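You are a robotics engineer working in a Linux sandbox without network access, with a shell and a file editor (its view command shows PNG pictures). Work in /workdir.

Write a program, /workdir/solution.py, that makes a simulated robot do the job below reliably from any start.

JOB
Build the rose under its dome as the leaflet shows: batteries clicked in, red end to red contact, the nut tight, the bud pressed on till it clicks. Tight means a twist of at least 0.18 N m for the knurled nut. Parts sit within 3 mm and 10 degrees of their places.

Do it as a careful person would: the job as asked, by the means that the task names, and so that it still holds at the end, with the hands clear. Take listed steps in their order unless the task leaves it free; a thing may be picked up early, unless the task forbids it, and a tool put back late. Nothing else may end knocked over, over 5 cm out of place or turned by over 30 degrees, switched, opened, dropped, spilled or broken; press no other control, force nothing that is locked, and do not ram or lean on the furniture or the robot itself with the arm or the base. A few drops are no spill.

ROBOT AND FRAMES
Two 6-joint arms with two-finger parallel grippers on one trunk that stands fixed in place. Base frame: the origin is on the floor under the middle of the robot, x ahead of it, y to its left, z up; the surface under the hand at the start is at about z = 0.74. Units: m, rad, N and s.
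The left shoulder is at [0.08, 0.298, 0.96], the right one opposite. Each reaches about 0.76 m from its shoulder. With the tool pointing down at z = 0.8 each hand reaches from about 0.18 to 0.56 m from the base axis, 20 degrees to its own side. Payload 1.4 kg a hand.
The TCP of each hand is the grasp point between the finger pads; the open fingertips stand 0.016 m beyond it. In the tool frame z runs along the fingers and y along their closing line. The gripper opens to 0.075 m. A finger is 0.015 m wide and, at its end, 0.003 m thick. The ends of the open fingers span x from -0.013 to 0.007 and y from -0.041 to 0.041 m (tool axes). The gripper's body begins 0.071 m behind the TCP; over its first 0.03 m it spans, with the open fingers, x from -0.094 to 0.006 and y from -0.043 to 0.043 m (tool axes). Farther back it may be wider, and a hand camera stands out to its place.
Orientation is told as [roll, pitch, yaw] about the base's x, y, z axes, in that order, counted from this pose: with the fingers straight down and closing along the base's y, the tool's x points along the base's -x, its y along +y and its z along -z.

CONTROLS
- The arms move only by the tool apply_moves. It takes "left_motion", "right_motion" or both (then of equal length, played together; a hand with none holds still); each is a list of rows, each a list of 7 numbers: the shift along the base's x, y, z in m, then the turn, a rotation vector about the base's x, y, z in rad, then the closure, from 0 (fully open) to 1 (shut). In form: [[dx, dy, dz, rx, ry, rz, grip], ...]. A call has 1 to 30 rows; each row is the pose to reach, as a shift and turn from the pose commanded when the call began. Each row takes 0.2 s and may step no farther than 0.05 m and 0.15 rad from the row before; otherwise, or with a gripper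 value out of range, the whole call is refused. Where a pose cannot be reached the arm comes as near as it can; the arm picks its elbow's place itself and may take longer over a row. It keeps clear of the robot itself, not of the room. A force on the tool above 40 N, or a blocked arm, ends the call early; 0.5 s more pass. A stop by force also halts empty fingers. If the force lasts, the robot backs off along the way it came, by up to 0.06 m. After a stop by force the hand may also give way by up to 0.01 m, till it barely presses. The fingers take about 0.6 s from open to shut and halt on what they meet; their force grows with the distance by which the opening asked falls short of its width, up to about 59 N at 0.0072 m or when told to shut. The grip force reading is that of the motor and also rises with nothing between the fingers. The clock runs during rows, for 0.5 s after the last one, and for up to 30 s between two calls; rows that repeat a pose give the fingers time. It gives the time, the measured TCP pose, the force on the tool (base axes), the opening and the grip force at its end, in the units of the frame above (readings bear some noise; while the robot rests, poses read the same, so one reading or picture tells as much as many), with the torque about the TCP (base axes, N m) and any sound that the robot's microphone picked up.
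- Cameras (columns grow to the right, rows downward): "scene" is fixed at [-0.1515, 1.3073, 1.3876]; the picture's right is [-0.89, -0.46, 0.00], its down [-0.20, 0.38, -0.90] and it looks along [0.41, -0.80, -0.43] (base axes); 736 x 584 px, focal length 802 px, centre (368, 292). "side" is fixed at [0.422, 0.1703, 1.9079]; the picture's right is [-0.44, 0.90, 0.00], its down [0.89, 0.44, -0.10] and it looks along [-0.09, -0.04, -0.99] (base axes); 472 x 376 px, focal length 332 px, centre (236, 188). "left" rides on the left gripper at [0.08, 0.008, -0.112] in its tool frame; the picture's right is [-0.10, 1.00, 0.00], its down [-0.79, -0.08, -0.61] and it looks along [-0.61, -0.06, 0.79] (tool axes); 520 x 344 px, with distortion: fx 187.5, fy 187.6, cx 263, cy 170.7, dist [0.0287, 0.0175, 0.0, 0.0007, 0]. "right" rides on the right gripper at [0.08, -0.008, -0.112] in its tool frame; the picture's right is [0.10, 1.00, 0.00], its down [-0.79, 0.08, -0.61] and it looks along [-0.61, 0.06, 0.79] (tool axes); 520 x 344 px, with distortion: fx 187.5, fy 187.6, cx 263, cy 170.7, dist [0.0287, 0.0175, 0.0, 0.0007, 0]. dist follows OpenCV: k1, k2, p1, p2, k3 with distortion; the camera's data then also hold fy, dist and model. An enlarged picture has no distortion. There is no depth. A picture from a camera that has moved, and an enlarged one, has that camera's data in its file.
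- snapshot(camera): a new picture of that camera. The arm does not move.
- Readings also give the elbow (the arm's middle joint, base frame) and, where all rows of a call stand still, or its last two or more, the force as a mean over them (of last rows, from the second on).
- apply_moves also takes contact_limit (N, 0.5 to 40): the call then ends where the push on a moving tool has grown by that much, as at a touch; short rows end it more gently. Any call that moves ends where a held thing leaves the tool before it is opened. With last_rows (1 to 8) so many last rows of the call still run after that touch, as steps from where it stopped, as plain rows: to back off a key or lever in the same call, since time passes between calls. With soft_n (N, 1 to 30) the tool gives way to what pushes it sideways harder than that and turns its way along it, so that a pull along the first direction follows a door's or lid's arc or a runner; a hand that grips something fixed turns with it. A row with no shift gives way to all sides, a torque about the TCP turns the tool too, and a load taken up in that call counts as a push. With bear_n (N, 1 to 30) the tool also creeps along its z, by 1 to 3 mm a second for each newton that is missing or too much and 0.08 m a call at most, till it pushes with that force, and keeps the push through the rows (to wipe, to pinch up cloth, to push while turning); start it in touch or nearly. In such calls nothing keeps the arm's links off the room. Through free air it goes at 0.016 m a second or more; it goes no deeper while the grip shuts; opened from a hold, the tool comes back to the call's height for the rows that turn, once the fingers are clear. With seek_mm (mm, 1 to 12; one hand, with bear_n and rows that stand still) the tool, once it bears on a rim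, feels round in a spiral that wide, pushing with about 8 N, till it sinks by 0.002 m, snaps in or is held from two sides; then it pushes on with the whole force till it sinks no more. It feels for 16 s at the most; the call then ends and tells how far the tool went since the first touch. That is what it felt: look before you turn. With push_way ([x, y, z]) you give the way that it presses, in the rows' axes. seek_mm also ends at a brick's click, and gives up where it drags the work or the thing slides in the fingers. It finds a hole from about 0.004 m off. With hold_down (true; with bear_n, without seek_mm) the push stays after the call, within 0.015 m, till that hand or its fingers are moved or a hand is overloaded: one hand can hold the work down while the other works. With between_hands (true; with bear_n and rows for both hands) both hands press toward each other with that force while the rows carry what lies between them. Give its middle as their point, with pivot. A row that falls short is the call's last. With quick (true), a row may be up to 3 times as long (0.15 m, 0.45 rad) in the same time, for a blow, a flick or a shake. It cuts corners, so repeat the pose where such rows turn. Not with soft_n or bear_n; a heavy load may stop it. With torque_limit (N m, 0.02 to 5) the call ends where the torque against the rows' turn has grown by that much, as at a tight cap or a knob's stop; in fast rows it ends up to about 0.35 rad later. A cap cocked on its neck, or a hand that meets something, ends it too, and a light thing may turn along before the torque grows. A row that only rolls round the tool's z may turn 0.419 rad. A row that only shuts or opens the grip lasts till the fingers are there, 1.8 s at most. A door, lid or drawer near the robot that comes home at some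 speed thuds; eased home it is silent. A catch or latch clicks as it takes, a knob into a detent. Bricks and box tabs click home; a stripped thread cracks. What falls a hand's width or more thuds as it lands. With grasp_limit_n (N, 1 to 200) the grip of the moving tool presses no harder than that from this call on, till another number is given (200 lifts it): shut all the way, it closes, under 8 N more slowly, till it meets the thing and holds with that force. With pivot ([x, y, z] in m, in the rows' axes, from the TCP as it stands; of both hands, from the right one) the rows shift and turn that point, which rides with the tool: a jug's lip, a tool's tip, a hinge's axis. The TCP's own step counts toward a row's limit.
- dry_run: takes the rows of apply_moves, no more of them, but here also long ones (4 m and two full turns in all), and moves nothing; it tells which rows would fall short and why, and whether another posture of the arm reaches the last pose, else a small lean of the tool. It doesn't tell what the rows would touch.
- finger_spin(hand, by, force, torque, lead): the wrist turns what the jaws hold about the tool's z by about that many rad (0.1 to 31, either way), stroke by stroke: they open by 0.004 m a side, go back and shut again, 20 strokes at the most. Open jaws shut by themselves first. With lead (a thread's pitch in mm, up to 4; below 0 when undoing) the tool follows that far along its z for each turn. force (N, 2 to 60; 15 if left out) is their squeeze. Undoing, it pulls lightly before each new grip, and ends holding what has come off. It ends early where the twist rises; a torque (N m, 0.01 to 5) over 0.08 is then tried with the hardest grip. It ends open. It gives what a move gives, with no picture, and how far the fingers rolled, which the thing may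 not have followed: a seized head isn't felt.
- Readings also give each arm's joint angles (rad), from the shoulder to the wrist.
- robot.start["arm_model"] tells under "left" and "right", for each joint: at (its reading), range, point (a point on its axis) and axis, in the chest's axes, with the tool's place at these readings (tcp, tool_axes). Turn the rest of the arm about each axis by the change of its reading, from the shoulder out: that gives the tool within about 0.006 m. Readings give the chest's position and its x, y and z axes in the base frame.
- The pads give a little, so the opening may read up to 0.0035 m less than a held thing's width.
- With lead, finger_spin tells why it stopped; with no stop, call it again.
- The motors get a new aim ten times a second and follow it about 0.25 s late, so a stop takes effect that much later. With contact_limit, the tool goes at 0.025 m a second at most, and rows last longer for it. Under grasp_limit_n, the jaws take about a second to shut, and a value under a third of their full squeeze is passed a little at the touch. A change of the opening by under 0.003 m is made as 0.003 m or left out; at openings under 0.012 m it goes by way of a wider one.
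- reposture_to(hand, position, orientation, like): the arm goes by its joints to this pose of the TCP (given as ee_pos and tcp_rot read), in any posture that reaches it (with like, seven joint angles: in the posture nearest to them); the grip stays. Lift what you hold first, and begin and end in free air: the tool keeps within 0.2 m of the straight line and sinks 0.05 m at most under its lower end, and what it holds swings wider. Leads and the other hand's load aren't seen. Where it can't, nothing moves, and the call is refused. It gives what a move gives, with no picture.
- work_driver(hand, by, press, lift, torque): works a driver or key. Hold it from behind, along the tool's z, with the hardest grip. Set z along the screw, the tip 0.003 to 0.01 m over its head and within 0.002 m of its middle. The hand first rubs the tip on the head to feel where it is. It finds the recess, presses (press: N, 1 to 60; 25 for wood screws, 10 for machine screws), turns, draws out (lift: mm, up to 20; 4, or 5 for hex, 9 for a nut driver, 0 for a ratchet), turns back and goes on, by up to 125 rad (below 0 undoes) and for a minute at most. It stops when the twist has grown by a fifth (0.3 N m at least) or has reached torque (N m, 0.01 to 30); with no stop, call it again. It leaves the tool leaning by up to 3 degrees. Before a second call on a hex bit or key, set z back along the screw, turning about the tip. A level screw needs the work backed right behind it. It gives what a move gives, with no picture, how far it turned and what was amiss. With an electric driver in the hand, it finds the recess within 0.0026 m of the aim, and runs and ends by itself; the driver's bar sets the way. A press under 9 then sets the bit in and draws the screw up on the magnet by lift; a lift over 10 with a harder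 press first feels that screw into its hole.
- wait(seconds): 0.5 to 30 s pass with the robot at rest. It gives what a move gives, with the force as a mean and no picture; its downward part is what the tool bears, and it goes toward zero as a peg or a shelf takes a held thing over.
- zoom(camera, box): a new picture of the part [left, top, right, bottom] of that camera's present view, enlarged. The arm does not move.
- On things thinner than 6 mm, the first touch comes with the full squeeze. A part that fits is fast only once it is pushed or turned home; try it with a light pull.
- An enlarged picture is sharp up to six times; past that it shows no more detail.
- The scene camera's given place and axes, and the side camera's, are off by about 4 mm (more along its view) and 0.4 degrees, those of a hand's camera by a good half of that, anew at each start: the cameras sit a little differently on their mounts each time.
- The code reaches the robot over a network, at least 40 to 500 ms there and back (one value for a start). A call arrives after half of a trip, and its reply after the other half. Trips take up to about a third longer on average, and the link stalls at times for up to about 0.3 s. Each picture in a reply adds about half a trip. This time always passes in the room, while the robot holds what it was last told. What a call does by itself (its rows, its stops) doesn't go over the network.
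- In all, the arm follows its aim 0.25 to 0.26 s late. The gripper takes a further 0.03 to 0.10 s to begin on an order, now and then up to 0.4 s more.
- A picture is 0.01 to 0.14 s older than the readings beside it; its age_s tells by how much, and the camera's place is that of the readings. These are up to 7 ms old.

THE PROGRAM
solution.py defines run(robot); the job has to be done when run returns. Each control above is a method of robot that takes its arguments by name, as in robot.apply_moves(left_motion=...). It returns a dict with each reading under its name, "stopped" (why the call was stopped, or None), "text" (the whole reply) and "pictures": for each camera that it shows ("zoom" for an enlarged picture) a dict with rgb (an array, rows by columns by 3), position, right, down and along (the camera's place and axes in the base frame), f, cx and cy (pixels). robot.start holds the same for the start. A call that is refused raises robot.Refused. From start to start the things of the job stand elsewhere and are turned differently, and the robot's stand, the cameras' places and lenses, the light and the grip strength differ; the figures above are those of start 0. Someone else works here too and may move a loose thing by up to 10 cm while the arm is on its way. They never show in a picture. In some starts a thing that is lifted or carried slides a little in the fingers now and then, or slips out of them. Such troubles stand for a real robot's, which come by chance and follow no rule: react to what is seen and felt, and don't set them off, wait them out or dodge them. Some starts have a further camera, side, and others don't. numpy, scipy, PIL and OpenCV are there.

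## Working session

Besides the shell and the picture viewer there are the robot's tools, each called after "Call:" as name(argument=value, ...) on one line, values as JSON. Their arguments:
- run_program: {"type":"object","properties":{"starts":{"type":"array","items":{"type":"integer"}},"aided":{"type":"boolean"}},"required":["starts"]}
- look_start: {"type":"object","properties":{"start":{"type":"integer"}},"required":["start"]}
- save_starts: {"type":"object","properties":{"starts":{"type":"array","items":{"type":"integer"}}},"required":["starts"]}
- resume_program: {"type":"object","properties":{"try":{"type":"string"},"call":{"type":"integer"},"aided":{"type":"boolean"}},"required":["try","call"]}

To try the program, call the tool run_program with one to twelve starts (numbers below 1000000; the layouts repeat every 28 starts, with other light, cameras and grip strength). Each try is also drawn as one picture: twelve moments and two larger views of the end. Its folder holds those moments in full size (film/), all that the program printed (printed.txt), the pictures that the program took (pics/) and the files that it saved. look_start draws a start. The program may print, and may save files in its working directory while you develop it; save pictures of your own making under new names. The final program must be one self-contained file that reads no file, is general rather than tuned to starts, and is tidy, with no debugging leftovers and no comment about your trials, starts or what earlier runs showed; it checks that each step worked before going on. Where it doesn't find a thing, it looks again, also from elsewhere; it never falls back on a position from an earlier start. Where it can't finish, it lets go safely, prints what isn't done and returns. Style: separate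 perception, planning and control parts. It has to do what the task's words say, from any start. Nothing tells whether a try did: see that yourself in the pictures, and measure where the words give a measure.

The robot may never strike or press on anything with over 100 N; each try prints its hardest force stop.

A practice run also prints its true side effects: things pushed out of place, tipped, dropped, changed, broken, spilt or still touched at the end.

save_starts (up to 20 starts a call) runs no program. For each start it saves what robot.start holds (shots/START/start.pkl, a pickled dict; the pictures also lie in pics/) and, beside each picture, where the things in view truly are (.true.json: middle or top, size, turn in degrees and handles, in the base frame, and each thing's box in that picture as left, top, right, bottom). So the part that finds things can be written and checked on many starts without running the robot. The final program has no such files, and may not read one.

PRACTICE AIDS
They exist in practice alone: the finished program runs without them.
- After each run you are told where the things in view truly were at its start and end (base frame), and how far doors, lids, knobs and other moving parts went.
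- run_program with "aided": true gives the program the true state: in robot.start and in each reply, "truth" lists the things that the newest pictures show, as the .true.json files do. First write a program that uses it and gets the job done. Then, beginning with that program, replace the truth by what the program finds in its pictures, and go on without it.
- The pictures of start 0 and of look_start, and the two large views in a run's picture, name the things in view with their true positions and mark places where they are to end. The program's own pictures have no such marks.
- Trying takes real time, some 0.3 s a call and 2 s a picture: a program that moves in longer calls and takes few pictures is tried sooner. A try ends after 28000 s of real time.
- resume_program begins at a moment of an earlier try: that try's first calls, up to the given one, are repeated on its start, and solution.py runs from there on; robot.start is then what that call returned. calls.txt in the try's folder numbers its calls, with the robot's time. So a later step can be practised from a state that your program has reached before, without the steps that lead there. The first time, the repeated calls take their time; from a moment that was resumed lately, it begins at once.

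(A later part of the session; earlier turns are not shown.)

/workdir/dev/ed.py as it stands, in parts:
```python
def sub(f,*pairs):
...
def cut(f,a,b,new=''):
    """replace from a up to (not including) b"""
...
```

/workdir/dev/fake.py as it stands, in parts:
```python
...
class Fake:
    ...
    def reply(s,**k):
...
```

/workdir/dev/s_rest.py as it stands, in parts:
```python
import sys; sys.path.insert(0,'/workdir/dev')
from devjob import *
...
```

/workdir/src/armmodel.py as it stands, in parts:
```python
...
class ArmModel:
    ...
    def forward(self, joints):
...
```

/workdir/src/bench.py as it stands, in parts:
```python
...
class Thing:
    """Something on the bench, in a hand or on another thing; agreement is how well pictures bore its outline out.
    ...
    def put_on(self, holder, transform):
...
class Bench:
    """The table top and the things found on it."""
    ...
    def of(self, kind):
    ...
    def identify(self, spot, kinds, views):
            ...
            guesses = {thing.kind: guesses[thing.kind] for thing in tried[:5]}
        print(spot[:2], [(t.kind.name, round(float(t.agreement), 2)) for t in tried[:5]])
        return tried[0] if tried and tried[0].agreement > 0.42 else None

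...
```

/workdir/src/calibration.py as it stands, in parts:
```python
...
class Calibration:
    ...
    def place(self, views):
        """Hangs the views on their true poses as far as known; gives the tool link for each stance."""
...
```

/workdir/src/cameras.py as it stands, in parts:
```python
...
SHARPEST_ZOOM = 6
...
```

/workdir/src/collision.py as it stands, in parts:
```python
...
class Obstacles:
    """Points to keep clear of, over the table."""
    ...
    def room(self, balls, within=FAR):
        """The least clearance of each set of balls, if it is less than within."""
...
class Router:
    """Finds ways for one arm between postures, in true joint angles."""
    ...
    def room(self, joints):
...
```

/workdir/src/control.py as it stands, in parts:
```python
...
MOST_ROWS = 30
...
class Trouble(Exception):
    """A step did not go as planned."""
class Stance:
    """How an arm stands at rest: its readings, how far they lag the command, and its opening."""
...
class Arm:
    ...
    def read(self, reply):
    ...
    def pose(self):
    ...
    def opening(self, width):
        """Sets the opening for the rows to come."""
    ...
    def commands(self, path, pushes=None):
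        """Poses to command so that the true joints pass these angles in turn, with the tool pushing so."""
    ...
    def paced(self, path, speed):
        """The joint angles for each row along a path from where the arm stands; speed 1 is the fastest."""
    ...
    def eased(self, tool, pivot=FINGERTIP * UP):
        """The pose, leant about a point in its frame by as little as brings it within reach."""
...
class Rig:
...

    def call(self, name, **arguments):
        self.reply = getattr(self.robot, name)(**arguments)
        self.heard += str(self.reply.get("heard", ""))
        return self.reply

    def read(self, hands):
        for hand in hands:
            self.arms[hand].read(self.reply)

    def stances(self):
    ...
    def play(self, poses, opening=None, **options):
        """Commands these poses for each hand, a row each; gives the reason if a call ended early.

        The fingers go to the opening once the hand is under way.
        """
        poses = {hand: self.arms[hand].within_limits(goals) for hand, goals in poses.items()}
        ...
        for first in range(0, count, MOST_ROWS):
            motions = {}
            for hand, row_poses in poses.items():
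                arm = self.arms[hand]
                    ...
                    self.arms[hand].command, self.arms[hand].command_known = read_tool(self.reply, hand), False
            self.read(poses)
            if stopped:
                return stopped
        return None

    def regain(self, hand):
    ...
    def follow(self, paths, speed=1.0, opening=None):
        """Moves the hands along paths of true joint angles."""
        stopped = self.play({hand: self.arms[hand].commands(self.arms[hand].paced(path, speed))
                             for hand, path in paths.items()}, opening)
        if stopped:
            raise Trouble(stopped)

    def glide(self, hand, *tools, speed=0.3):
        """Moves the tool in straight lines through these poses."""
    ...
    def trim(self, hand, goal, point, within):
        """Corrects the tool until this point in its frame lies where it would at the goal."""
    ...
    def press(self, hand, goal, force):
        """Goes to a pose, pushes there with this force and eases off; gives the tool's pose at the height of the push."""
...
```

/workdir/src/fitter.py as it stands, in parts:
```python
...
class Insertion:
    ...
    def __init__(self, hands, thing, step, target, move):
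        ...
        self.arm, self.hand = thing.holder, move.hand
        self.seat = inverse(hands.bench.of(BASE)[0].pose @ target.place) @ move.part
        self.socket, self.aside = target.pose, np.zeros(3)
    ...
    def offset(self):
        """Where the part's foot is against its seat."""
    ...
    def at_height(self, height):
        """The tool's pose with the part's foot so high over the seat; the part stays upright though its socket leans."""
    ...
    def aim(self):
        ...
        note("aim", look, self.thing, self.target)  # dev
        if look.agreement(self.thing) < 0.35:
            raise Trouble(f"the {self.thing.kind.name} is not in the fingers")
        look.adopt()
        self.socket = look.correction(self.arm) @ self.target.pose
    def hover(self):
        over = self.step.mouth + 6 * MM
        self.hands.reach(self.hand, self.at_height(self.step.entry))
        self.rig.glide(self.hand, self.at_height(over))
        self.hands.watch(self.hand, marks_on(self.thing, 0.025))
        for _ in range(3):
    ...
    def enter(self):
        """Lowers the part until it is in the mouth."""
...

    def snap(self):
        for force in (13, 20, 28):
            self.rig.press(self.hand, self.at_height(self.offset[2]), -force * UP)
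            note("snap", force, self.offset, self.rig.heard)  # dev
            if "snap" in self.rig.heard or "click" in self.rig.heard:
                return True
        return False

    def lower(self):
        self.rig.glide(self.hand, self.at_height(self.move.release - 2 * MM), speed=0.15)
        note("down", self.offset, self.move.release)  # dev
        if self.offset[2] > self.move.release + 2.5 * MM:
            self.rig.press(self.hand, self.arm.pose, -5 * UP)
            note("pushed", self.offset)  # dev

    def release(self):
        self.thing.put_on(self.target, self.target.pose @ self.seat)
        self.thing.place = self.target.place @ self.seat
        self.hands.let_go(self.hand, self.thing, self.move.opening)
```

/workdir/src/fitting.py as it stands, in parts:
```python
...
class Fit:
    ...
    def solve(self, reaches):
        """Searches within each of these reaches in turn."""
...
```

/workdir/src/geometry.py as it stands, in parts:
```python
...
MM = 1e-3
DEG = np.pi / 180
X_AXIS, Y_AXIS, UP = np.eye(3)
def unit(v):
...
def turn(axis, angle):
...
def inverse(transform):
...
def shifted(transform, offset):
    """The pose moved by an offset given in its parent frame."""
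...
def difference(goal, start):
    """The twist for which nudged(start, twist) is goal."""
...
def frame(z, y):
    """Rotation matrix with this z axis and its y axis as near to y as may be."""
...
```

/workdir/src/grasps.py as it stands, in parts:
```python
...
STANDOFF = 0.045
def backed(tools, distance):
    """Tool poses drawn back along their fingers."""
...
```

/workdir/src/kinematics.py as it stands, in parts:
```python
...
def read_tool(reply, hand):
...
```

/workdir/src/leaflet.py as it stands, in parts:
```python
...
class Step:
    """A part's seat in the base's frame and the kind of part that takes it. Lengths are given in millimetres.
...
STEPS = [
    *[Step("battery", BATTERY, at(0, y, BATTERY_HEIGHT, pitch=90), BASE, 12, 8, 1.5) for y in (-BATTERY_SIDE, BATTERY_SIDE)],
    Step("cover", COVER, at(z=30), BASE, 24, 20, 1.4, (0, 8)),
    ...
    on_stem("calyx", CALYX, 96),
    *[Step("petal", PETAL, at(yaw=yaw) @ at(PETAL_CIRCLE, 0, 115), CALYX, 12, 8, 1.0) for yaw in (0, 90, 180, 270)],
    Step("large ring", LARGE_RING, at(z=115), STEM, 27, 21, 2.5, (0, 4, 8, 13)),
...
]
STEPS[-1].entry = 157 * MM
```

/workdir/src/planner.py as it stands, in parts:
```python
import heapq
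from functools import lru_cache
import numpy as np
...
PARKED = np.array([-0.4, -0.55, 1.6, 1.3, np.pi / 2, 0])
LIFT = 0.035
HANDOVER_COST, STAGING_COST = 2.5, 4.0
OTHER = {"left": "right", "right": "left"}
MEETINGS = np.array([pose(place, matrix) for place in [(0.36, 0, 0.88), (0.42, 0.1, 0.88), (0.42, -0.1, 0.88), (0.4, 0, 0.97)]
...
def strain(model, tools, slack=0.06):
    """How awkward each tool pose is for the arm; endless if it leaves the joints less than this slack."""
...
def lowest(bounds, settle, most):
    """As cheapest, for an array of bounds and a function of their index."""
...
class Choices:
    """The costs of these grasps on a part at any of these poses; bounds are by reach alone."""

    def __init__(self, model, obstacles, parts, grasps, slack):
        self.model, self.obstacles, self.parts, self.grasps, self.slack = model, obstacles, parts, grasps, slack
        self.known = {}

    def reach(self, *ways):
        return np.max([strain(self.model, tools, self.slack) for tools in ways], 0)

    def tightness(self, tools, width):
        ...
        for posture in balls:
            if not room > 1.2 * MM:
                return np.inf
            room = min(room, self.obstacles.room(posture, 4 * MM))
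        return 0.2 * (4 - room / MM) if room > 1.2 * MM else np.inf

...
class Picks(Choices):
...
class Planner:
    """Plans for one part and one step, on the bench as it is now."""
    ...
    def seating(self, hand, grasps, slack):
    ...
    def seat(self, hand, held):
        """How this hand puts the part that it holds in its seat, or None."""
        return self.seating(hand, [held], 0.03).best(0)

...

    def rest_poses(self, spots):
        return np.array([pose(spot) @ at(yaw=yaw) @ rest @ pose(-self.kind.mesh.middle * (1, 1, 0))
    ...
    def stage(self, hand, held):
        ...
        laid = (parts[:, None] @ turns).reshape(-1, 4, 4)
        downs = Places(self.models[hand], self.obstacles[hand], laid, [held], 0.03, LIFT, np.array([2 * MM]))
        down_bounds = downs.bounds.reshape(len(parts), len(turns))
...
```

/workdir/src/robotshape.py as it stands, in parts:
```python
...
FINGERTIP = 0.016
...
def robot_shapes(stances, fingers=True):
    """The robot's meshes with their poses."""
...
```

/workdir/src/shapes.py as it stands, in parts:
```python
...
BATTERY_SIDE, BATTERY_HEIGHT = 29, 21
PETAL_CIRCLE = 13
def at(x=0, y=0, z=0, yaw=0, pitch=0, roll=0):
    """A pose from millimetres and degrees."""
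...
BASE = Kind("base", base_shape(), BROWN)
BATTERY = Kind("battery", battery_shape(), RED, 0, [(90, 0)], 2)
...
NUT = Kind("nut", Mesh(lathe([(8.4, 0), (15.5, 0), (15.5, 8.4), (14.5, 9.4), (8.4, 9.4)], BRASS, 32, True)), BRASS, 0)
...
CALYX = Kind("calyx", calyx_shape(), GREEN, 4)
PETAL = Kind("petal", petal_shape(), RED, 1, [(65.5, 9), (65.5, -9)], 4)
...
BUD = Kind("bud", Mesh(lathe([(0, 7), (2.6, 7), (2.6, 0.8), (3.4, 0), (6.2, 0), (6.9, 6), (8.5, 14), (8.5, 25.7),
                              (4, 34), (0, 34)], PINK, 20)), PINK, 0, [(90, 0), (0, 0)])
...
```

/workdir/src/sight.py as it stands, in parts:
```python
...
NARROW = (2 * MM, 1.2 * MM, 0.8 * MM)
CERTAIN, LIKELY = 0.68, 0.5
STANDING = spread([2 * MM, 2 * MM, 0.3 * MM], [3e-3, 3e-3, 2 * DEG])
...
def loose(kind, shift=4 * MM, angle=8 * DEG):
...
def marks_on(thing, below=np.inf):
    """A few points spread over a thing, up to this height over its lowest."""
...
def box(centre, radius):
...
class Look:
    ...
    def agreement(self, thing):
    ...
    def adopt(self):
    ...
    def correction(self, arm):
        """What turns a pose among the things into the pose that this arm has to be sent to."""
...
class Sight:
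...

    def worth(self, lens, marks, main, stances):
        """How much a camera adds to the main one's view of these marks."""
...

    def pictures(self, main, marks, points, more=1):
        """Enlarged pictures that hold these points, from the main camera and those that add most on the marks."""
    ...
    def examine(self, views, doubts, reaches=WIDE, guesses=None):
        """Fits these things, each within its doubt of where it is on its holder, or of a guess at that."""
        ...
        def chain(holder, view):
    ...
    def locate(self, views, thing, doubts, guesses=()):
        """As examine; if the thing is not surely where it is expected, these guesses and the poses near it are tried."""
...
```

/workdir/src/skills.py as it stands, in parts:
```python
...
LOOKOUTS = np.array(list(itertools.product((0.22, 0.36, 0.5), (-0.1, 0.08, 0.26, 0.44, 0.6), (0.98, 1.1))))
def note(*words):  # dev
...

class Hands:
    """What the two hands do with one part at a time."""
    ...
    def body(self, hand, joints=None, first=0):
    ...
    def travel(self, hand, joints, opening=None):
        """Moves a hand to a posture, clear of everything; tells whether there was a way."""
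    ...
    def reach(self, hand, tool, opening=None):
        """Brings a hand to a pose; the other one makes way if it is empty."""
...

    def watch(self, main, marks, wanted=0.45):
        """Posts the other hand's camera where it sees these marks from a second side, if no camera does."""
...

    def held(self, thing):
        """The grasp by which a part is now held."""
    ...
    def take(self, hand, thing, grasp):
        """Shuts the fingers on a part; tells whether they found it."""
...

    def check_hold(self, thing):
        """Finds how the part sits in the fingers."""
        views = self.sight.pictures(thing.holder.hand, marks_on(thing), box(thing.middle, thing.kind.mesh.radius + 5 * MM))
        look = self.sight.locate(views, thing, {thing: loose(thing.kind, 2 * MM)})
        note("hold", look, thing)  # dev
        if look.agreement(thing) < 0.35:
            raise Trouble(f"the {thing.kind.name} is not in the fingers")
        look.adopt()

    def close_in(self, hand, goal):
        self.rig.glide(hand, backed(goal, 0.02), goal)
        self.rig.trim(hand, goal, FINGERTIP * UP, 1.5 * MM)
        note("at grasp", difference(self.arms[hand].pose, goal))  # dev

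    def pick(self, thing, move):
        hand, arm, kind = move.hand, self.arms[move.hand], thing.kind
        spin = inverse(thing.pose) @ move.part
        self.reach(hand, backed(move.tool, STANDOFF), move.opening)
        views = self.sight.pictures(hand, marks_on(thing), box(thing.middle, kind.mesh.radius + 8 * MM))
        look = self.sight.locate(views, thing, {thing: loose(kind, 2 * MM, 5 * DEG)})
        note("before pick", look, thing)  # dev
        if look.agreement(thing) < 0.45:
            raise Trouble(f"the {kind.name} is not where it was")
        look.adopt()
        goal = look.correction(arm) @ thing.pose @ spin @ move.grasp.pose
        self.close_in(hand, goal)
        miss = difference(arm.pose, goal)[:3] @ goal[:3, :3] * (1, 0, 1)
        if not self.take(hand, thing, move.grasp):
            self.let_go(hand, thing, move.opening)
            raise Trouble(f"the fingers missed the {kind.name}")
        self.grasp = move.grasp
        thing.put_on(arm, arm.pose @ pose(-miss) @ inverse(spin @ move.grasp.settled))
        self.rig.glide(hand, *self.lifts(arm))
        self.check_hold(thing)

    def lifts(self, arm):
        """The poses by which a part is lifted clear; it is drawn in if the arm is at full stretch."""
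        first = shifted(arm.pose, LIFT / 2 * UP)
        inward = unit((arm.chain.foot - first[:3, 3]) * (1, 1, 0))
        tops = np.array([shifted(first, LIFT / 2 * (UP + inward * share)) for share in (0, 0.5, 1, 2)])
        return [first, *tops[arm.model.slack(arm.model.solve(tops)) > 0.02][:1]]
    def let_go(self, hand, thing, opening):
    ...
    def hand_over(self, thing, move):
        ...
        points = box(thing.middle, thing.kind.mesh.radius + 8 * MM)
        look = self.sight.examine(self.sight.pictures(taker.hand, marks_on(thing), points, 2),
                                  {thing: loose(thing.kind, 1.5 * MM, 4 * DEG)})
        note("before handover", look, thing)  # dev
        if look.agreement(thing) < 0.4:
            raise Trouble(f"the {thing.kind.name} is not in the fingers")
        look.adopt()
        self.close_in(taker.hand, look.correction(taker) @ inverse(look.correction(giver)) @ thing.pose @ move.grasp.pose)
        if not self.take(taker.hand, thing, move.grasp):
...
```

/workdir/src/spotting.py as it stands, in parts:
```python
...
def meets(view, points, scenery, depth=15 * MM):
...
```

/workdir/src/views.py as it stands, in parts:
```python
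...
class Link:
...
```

```bash
cd /workdir; cat > /tmp/e.py <<'E'
import sys; sys.path.insert(0,'/workdir/dev')
from ed import *
# control
cut('src/control.py','    def call(self, name','    def read(self, hands)','''    def call(self, name, **arguments):
        try:
            self.reply = getattr(self.robot, name)(**arguments)
        except self.robot.Refused as refusal:
            raise Trouble(str(refusal))
        self.heard += str(self.reply.get("heard", ""))
        return self.reply

''')
cut('src/control.py','            motions = {}\n','            self.read(poses)','''            motions, ends = {}, {}
            for hand, row_poses in poses.items():
                arm = self.arms[hand]
                rows = motions[hand + "_motion"] = []
                for row in range(first, min(count, first + MOST_ROWS)):
                    ends[hand] = row_poses[min(row, len(row_poses) - 1)]
                    if opening is not None and row == min(4, count // 2):
                        arm.opening(opening)
                    rows.append([*map(float, difference(ends[hand], arm.command)), arm.closure])
            stopped = self.call("apply_moves", **motions, **options)["stopped"]
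            for hand in poses:
                arm = self.arms[hand]
                arm.command = read_tool(self.reply, hand) if stopped else ends[hand]
                arm.command_known &= not stopped
''')
sub('src/control.py','''        """Commands these poses for each hand, a row each; gives the reason if a call ended early.

        The fingers go to the opening once the hand is under way.
        """''','''        """Commands these poses for each hand, a row each; the fingers go to the opening once the hand is under way."""''',
'''            if stopped:
                return stopped
        return None
''','''            if stopped:
                raise Trouble(stopped)
''','''        stopped = self.play({hand: self.arms[hand].commands(self.arms[hand].paced(path, speed))
                             for hand, path in paths.items()}, opening)
        if stopped:
            raise Trouble(stopped)
''','''        self.play({hand: self.arms[hand].commands(self.arms[hand].paced(path, speed)) for hand, path in paths.items()}, opening)
''')
# sight
cut('src/sight.py','    def worth(self','    def pictures(self','''    def eye(self, camera):
        return self.cameras.lens(camera).pose[:3, 3]

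    def worth(self, lens, marks, eyes, stances):
        """How much a camera adds to the views of these marks that were had from these other places."""
        middle = marks.mean(0)
        way = lens.pose[:3, 3] - middle
        clear = lens.inside(lens.project(marks), 8) & (way @ lens.pose[:3, 2] < 0)
        if not clear.any():
            return 0.0
        others = [thing.shape for thing in self.bench.things if np.linalg.norm(thing.middle - middle) > 0.03]
        clear &= ~meets(lens, marks, others + robot_shapes(stances), 5 * MM)[0]
        crossing = min((np.linalg.norm(np.cross(unit(way), unit(eye - middle))) for eye in eyes), default=1)
        return min(1, lens.focal * SHARPEST_ZOOM * MM / np.linalg.norm(way) / 2.5) * clear.mean() * crossing

    def witnesses(self, main, marks):
        """The other cameras with their worth, the best first."""
        worths = {camera: self.worth(self.cameras.lens(camera), marks, [self.eye(main)], self.rig.stances())
                  for camera in self.cameras.lenses if camera != main}
        return sorted(worths.items(), key=lambda entry: -entry[1])

    def worth_from(self, hand, joints, marks, eyes):
        """The worth that this hand's camera would have at another posture."""
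        model = self.rig.arms[hand].model
        stances = {**self.rig.stances(), hand: Stance(model, joints - model.values[model.ZERO], np.zeros(6), 0.02)}
        lens = copy.copy(self.cameras.lens(hand))
        lens.links = [Link(model.forward(joints) @ model.camera_in_tool)]
        return self.worth(lens, marks, eyes, stances)

''')
sub('src/sight.py','CERTAIN, LIKELY = 0.68, 0.5','CERTAIN, LIKELY, POSSIBLE = 0.68, 0.52, 0.42')
# skills
cut('src/skills.py','    def watch(self','    def held(self','''    def post(self, hand, marks, eyes, better_than=0.0):
        """Takes a hand's camera to where it adds most to the views of these marks from these places, if there is such a place."""
        arm = self.arms[hand]
        spots = LOOKOUTS * (1, arm.chain.side, 1)
        tools = np.array([pose(spot, frame(way, np.cross(UP, way))) @ turn(UP, roll)
                          for spot, way in zip(spots, marks.mean(0) - spots) for roll in (-0.9, 0, 0.9)])
        postures = arm.model.solve(tools[strain(arm.model, tools, 0.12) < np.inf])
        router, other = self.router(hand), Obstacles([self.body(OTHER[hand])[:, :3]])
        merits = np.array([self.sight.worth_from(hand, joints, marks, eyes) - 0.12 * abs(joints - arm.joints) @ Router.WEIGHTS
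                           for joints in postures])
        return any(other.room(self.body(hand, joints), 0.07) > 0.06 and router.room(joints) > Router.MARGIN - MM
                   and self.travel(hand, joints) for joints in postures[np.argsort(-merits)[:sum(merits > better_than)]])

    def watch(self, main, marks, wanted=0.45):
        """Posts the other hand's camera where it sees these marks from a second side, if no camera does."""
        best = self.sight.witnesses(main, marks)[0][1]
        if best < wanted:
            self.post(OTHER[main], marks, [self.sight.eye(main)], best)

''')
cut('src/skills.py','    def check_hold(self','    def lifts(self','''    def check_hold(self, thing):
        """Finds how the part sits in the fingers."""
        arm, points = thing.holder, box(thing.middle, thing.kind.mesh.radius + 5 * MM)
        for others in (1, 3) if arm.width > self.grasp.width - 8 * MM else ():
            views = self.sight.pictures(arm.hand, marks_on(thing), points, others)
            look = self.sight.locate(views, thing, {thing: loose(thing.kind, 2 * MM)})
            note("hold", look, thing)  # dev
            if look.agreement(thing) > POSSIBLE:
                look.adopt()
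                return
            self.watch(arm.hand, marks_on(thing), 1.0)
        thing.put_on(None, thing.pose)
        raise Missing(thing)

    def close_in(self, hand, goal):
        """Brings the open fingers round a part; they go back if something is in their way."""
        arm, start = self.arms[hand], self.arms[hand].pose
        self.rig.glide(hand, backed(goal, 0.02), goal)
        note("near grasp", difference(arm.pose, goal), "elbow %.2f" % arm.joints[2])  # dev
        if np.linalg.norm(difference(arm.pose, goal)[:3]) < 7 * MM:
            self.rig.trim(hand, goal, FINGERTIP * UP, 1.5 * MM)
        note("at grasp", difference(arm.pose, goal))  # dev
        if np.linalg.norm(difference(arm.pose, goal)[:3]) > 4.5 * MM:
            self.rig.glide(hand, backed(goal, 0.02), start)
            raise Trouble(f"something is in the way of the {hand} hand")

    def approach(self, thing, move):
        """Takes the hand before a part and looks at it; gives the look."""
        self.reach(move.hand, backed(move.tool, STANDOFF), move.opening)
        views = self.sight.pictures(move.hand, marks_on(thing), box(thing.middle, thing.kind.mesh.radius + 8 * MM))
        look = self.sight.locate(views, thing, {thing: loose(thing.kind, 2 * MM, 5 * DEG)})
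        note("before pick", look, thing)  # dev
        if look.agreement(thing) < POSSIBLE:
            raise Missing(thing)
        return look.adopt()

    def pick(self, thing, move, look, height=LIFT):
        hand, arm = move.hand, self.arms[move.hand]
        goal = look.correction(arm) @ move.tool
        self.close_in(hand, goal)
        miss = difference(arm.pose, goal)[:3] @ goal[:3, :3] * (1, 0, 1)
        if not self.take(hand, thing, move.grasp):
            self.let_go(hand, thing, move.opening)
            raise Trouble(f"the fingers missed the {thing.kind.name}")
        self.grasp = move.grasp
        thing.put_on(arm, arm.pose @ pose(-miss) @ inverse(move.grasp.settled) @ inverse(move.part) @ thing.pose)
        self.rig.glide(hand, *self.lifts(arm, height))
        self.check_hold(thing)

''')
sub('src/skills.py','''    def lifts(self, arm):''','''    def lifts(self, arm, height):''','first = shifted(arm.pose, LIFT / 2 * UP)','first = arm.eased(shifted(arm.pose, (height - LIFT / 2) * UP))',
'''        if look.agreement(thing) < 0.4:
            raise Trouble(f"the {thing.kind.name} is not in the fingers")
        look.adopt()
        self.close_in(taker''','''        if look.agreement(thing) < POSSIBLE:
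            raise Trouble(f"the {thing.kind.name} is not seen in the fingers")
        look.adopt()
        self.close_in(taker''','''        look = self.sight.examine(self.sight.pictures(taker.hand, marks_on(thing), points, 2),
                                  {thing: loose(thing.kind, 1.5 * MM, 4 * DEG)})''','''        look = self.sight.locate(self.sight.pictures(taker.hand, marks_on(thing), points, 2), thing,
                                 {thing: loose(thing.kind, 1.5 * MM, 4 * DEG)})''',
'''class Hands:''','''class Missing(Trouble):
    """A thing is not where it was thought to be."""

    def __init__(self, thing):
        super().__init__(f"the {thing.kind.name} is not where it was")
        self.thing = thing


class Hands:''')
# planner
sub('src/planner.py','''    """The costs of these grasps on a part at any of these poses; bounds are by reach alone."""

    def __init__(self, model, obstacles, parts, grasps, slack):
        self.model, self.obstacles, self.parts, self.grasps, self.slack = model, obstacles, parts, grasps, slack
''','''    """The costs of these grasps on a part at any of these poses; bounds are by reach alone.

    The more slack is asked of the joints, the more room is asked round the hand.
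    """

    def __init__(self, model, obstacles, parts, grasps, slack):
        self.model, self.obstacles, self.parts, self.grasps, self.slack = model, obstacles, parts, grasps, slack
        self.margin = 1.2 * MM if slack > SCANT else 0.0
''','if not room > 1.2 * MM:','if not room > self.margin:','if room > 1.2 * MM else np.inf','if room > self.margin else np.inf',
'self.seating(hand, [held], 0.03)','self.seating(hand, [held], SCANT)','laid, [held], 0.03, LIFT','laid, [held], SCANT, LIFT','LIFT = 0.035\n','LIFT = 0.035\nSCANT = 0.03\n',
'''    def rest_poses(self''','''    def confirm(self, move, part):
        """The same grasp on the part at this pose, if it can still be had, or None."""
        picks = Picks(self.models[move.hand], self.obstacles[move.hand], part[None], [move.grasp], SCANT)
        picks.bounds[:] = picks.reach(part[None] @ move.grasp.pose)
        return picks.best(0)

    def rest_poses(self''','import heapq\n','')
open('/workdir/src/planner.py','a').write('''

def hardest_first(models, bench, steps):
    """Steps whose order is free, in the order that leaves the hands most room."""
    base, order = bench.of(BASE)[0], []

    def cost(step, before):
        trial = Bench()
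        trial.things = [thing for thing in bench.things if thing.kind is not step.kind]
        trial.things += [Thing(other.kind, base.pose @ other.seat) for other in before if other is not step]
        places = Planner(models, trial, Thing(step.kind, np.eye(4)), step).places.values()
        return min((move.cost for way in places if (move := lowest(way.least, way.best, 60))), default=np.inf)

    while len(steps) > 1:
        order.insert(0, min(steps, key=lambda step: cost(step, steps)))
        steps = [step for step in steps if step is not order[0]]
    return steps + order
''')
# leaflet
sub('src/leaflet.py','''    *[Step("battery", BATTERY, at(0, y, BATTERY_HEIGHT, pitch=90), BASE, 12, 8, 1.5) for y in (-BATTERY_SIDE, BATTERY_SIDE)],''',
'''    Step("front battery", BATTERY, at(0, -BATTERY_SIDE, BATTERY_HEIGHT, pitch=90), BASE, 12, 8, 1.5),
    Step("back battery", BATTERY, at(0, BATTERY_SIDE, BATTERY_HEIGHT, pitch=90), BASE, 12, 8, 1.5),''',
'''    *[Step("petal", PETAL, at(yaw=yaw) @ at(PETAL_CIRCLE, 0, 115), CALYX, 12, 8, 1.0) for yaw in (0, 90, 180, 270)],''',
'''    *[Step(f"{side} petal", PETAL, at(yaw=90 * quarter) @ at(PETAL_CIRCLE, 0, 115), CALYX, 12, 8, 1.0)
      for quarter, side in enumerate(("right", "back", "left", "front"))],''','STEPS[-1].entry = 157 * MM\n','STEPS[-1].entry = 157 * MM\nIN_ANY_ORDER = (BATTERY, PETAL)\n')
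# fitter
sub('src/fitter.py','''        if look.agreement(self.thing) < 0.35:
            raise Trouble(f"the {self.thing.kind.name} is not in the fingers")
''','''        if look.agreement(self.thing) < POSSIBLE:
            raise Trouble(f"the {self.thing.kind.name} is not seen in the fingers")
        if look.agreement(self.base) < POSSIBLE and self.target is self.base:
            raise Missing(self.base)
''','''        self.seat = inverse(hands.bench.of(BASE)[0].pose @ target.place) @ move.part''','''        self.base = hands.bench.of(BASE)[0]
        self.seat = inverse(self.base.pose @ target.place) @ move.part''')
cut('src/fitter.py','    def snap(self)',None,'''    def snap(self):
        for force in (13, 20, 28):
            self.rig.press(self.hand, self.at_height(self.offset[2]), -force * UP)
            note("snap", force, self.offset, self.rig.heard)  # dev
            if "snap" in self.rig.heard or "click" in self.rig.heard:
                return
        raise Trouble(f"the {self.step.name} does not click")

    def lower(self):
        self.rig.glide(self.hand, self.at_height(self.move.release - 2 * MM), speed=0.15)
        note("down", self.offset, self.move.release)  # dev
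        if self.offset[2] > self.move.release + 2.5 * MM:
            self.rig.press(self.hand, self.arm.pose, -5 * UP)
            note("pushed", self.offset)  # dev

    def release(self):
        """The nut stays on top of its thread, and all else is in its seat."""
        self.thing.place = self.target.place @ self.seat
        height = self.offset[2] if self.thing.kind is NUT else 0
        self.thing.put_on(self.target, self.target.pose @ shifted(self.seat, height * UP))
        self.hands.let_go(self.hand, self.thing, self.move.opening)

    def run(self):
        self.hands.reach(self.hand, self.at_height(self.step.entry))
        self.rig.heard = ""
        try:
            self.hover()
            self.enter()
            if self.thing.kind in (BATTERY, BUD):
                self.snap()
            elif self.thing.kind is not NUT:
                self.lower()
        except Trouble:
            self.rig.glide(self.hand, self.at_height(self.step.entry))
            raise
        self.release()
''')
sub('src/fitter.py','''        self.hands.reach(self.hand, self.at_height(self.step.entry))
        self.rig.glide(self.hand, self.at_height(over))
        self.hands.watch''','''        self.rig.glide(self.hand, self.at_height(over))
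        self.hands.watch''')
sub('src/bench.py',"        print(spot[:2], [(t.kind.name, round(float(t.agreement), 2)) for t in tried[:5]])\n","        print(spot[:2], [(t.kind.name, round(float(t.agreement), 2)) for t in tried[:5]])  # dev\n")
E
python3 /tmp/e.py; grep -n "GLASS" src/*.py | head; sed -n 1,54p src/colours.py; sed -n 15,39p src/fitting.py
```

```text
src/fitting.py:95:        fitting[self.colours == GLASS] = 0.5
src/meshes.py:8:RED, GREEN, PINK, BRASS, DARK, BROWN, WOOD, WHITE, GLASS, TABLE = range(10)
src/shapes.py:98:    return Mesh(lathe([(61, 0)] + crown, GLASS, 40), lathe(knob, BRASS, 24))
import cv2
import numpy as np
from meshes import *

# ----------------------------------------------------------------------------
# Colours, told by log(R/G) and log(B/G) against the table's, and by brightness.
# ----------------------------------------------------------------------------
# colour, middle, spread
SHADES = [
    (RED, (1.45, 0.22, -0.55), (0.40, 0.28, 0.5)),
    (GREEN, (-0.42, -0.42, -0.85), (0.20, 0.28, 0.5)),
    (PINK, (0.65, 0.27, 0.1), (0.15, 0.12, 0.35)),
    (BRASS, (0.45, -1.25, -0.5), (0.22, 0.45, 0.7)),
    (DARK, (0.08, 0.17, -1.15), (0.12, 0.17, 0.45)),
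    (BROWN, (0.48, -0.08, -1.0), (0.18, 0.18, 0.5)),
    (WOOD, (0.47, -0.45, 0.1), (0.10, 0.15, 0.35)),
    (WHITE, (0.13, 0.1, 0.4), (0.07, 0.10, 0.3)),
    (TABLE, (0.0, 0.0, 0.1), (0.06, 0.08, 0.35)),
]


def shades(rgb):
    logs = np.log(rgb.astype(np.float32) + 4)
    return np.stack([logs[..., 0] - logs[..., 1], logs[..., 2] - logs[..., 1],
                     np.log((rgb.sum(-1, dtype=np.float32) + 12) / 384)], -1)


class Palette:
    """A table of each colour's chance for the pixels of one camera."""

    LEVELS = 64

    def __init__(self, tint=(0, 0)):
        self.tint = tint
        levels = np.linspace(0, 1, self.LEVELS) ** 2 * 255
        seen = shades(np.stack(np.meshgrid(levels, levels, levels, indexing="ij"), -1).reshape(-1, 3)) - np.float32([*tint, 0])
        chances = np.zeros((len(seen), TABLE + 1), np.float32)
        for colour, middle, width in SHADES:
            off = (seen - np.float32(middle)) / np.float32(width)
            chances[:, colour] += (1 + (off * off).sum(1) / 10) ** -6.5 / np.prod(width)
        self.chances = chances / chances.sum(1, keepdims=True)

    def __call__(self, rgb):
        level = (np.sqrt(rgb * np.float32(1 / 255)) * (self.LEVELS - 1) + 0.5).astype(np.int32)
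        return self.chances[(level[..., 0] * self.LEVELS + level[..., 1]) * self.LEVELS + level[..., 2]]


def table_tint(pictures):
    """The commonest shade of middling brightness in these pictures: that of the table."""
    seen = np.vstack([shades(cv2.GaussianBlur(rgb, (0, 0), 1.5)[::4, ::4]).reshape(-1, 3) for rgb in pictures])
    seen = seen[(seen[:, 2] > -0.3) & (seen[:, 2] < 0.5)]
    counts, reds, blues = np.histogram2d(seen[:, 0], seen[:, 1], [np.arange(-0.3, 0.3, 0.01), np.arange(-0.7, 0.2, 0.01)])
    red, blue = np.unravel_index(cv2.GaussianBlur(counts, (0, 0), 1).argmax(), counts.shape)
    return reds[red] + 0.005, blues[blue] + 0.005
def first_hits(placed, rays):
    """Inverse depth and colour of what these rays meet; placed holds (mesh, pose in the camera's frame)."""
    low, high = rays[:, :2].min(0), rays[:, :2].max(0)
    corners, colours = [np.zeros((0, 3, 3))], [np.zeros(0, int)]
    for mesh, transform in placed:
        points = apply(transform, mesh.points)
        flat = points[:, :2] / np.maximum(points[:, 2:], 1e-4)
        beyond = np.packbits(np.hstack([flat < low, flat > high, points[:, 2:] < 0.01]), axis=1)[:, 0]
        shown = np.bitwise_and.reduce(beyond[mesh.faces], 1) == 0
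        shown &= (mesh.normals @ inverse(transform)[:3, 3] > mesh.offsets + 1e-7) & (mesh.areas > 2e-8)
        corners.append(points[mesh.faces[shown]])
        colours.append(mesh.colours[shown])
    corners, colours = np.concatenate(corners), np.concatenate(colours)
    if not len(corners):
        return np.zeros(len(rays)), np.full(len(rays), UNKNOWN)
    sides = np.cross(corners[:, [1, 2, 0]], corners[:, [2, 0, 1]])
    sides /= (sides[:, 0] * corners[:, 0]).sum(1)[:, None, None]
    rays = rays.astype(np.float32)
    within = np.minimum.reduce([rays @ sides[:, i].T.astype(np.float32) for i in range(3)]) >= 0
    nearness = (rays @ sides.sum(1).T.astype(np.float32)) * within
    best = nearness.argmax(1)
    nearest = nearness[np.arange(len(rays)), best]
    return nearest, np.where(nearest > 0, colours[best], UNKNOWN)
```

```bash
cd /workdir; grep -h "shut\|PLAN" runs/022_start2/notes.txt | head -40 | tr '\n' ';'; echo; grep -h "DONE" runs/02[123]_start2/notes.txt runs/016_start*/notes.txt | cut -c1-150
```

```text
[351] PLAN right leaf right 1.3 23.9;[356] shut 12.7 54.1;[373] PLAN calyx right 0.0 1.2;[378] shut 37.5 53.8;[408] PLAN petal right 4.1 9.4;[413] shut 3.0 33.1;[423] shut 3.2 33.0;[449] PLAN petal left 3.6 21.8;[455] shut 2.7 53.7;[465] shut 3.8 32.8;[473] PLAN petal right 2.5 59.4;[481] shut 2.4 32.6;[508] PLAN petal left 3.7 25.0;[515] shut 3.0 32.4;[526] shut 3.5 33.1;[543] PLAN petal left 10.2 18.8;[548] shut 43.7 32.0;[555] PLAN petal left 2.9 10.7;[560] shut 3.0 32.4;[570] shut 3.8 32.8;[591] PLAN large ring left 1.5 47.5;[596] shut 52.1 16.1;
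[275] DONE nut 0.76 d[-0.0 -0.1 -0.0 0deg] base 0.71 d[-0.0 0.7 -0.1 0deg] right/scene/side
[302] DONE stem 0.92 d[0.1 0.2 3.3 0deg] base 0.75 d[-0.2 -0.1 -0.0 0deg] right/scene
[321] DONE leaf 0.88 d[-0.2 0.0 -2.7 3deg] stem 0.91 d[0.6 -1.6 -0.3 2deg] right/scene
[351] DONE leaf 0.90 d[0.5 0.7 -0.7 3deg] stem 0.57 d[-1.8 0.2 -0.4 2deg] right/scene/side
[373] DONE leaf 0.89 d[0.5 0.9 -0.7 3deg] stem 0.88 d[1.2 0.7 0.5 2deg] right/scene
[408] DONE calyx 0.72 d[-0.3 0.2 -0.3 0deg] stem 0.85 d[-0.1 -1.0 0.4 1deg] right/scene
[449] DONE petal 0.84 d[-1.2 -1.1 0.3 4deg] calyx 0.76 d[0.1 -0.2 0.2 2deg] left/scene/side
[508] DONE petal 0.89 d[-0.7 -1.0 0.4 3deg] calyx 0.75 d[0.2 0.1 -0.0 4deg] right/side/scene
[543] DONE petal 0.87 d[1.1 -0.3 0.2 4deg] calyx 0.71 d[0.1 0.0 -0.1 1deg] right/side/scene
[591] DONE petal 0.87 d[0.2 1.2 0.2 3deg] calyx 0.75 d[-0.0 0.0 -0.1 1deg] right/scene/left
[619] DONE large ring 0.89 d[0.2 -0.2 2.1 1deg] stem 0.74 d[-1.1 0.3 0.9 1deg] left/scene/right
[127] DONE battery 0.76 d[0.1 -0.2 -0.3 1deg] t None right/scene
[147] DONE battery 0.71 d[-0.0 -0.1 -0.2 0deg] t None right/scene
[166] DONE cover 0.84 d[0.5 0.4 -0.0 0deg] t None right/scene
[123] DONE battery 0.81 d[0.2 -0.2 0.0 1deg] t None right/scene
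```

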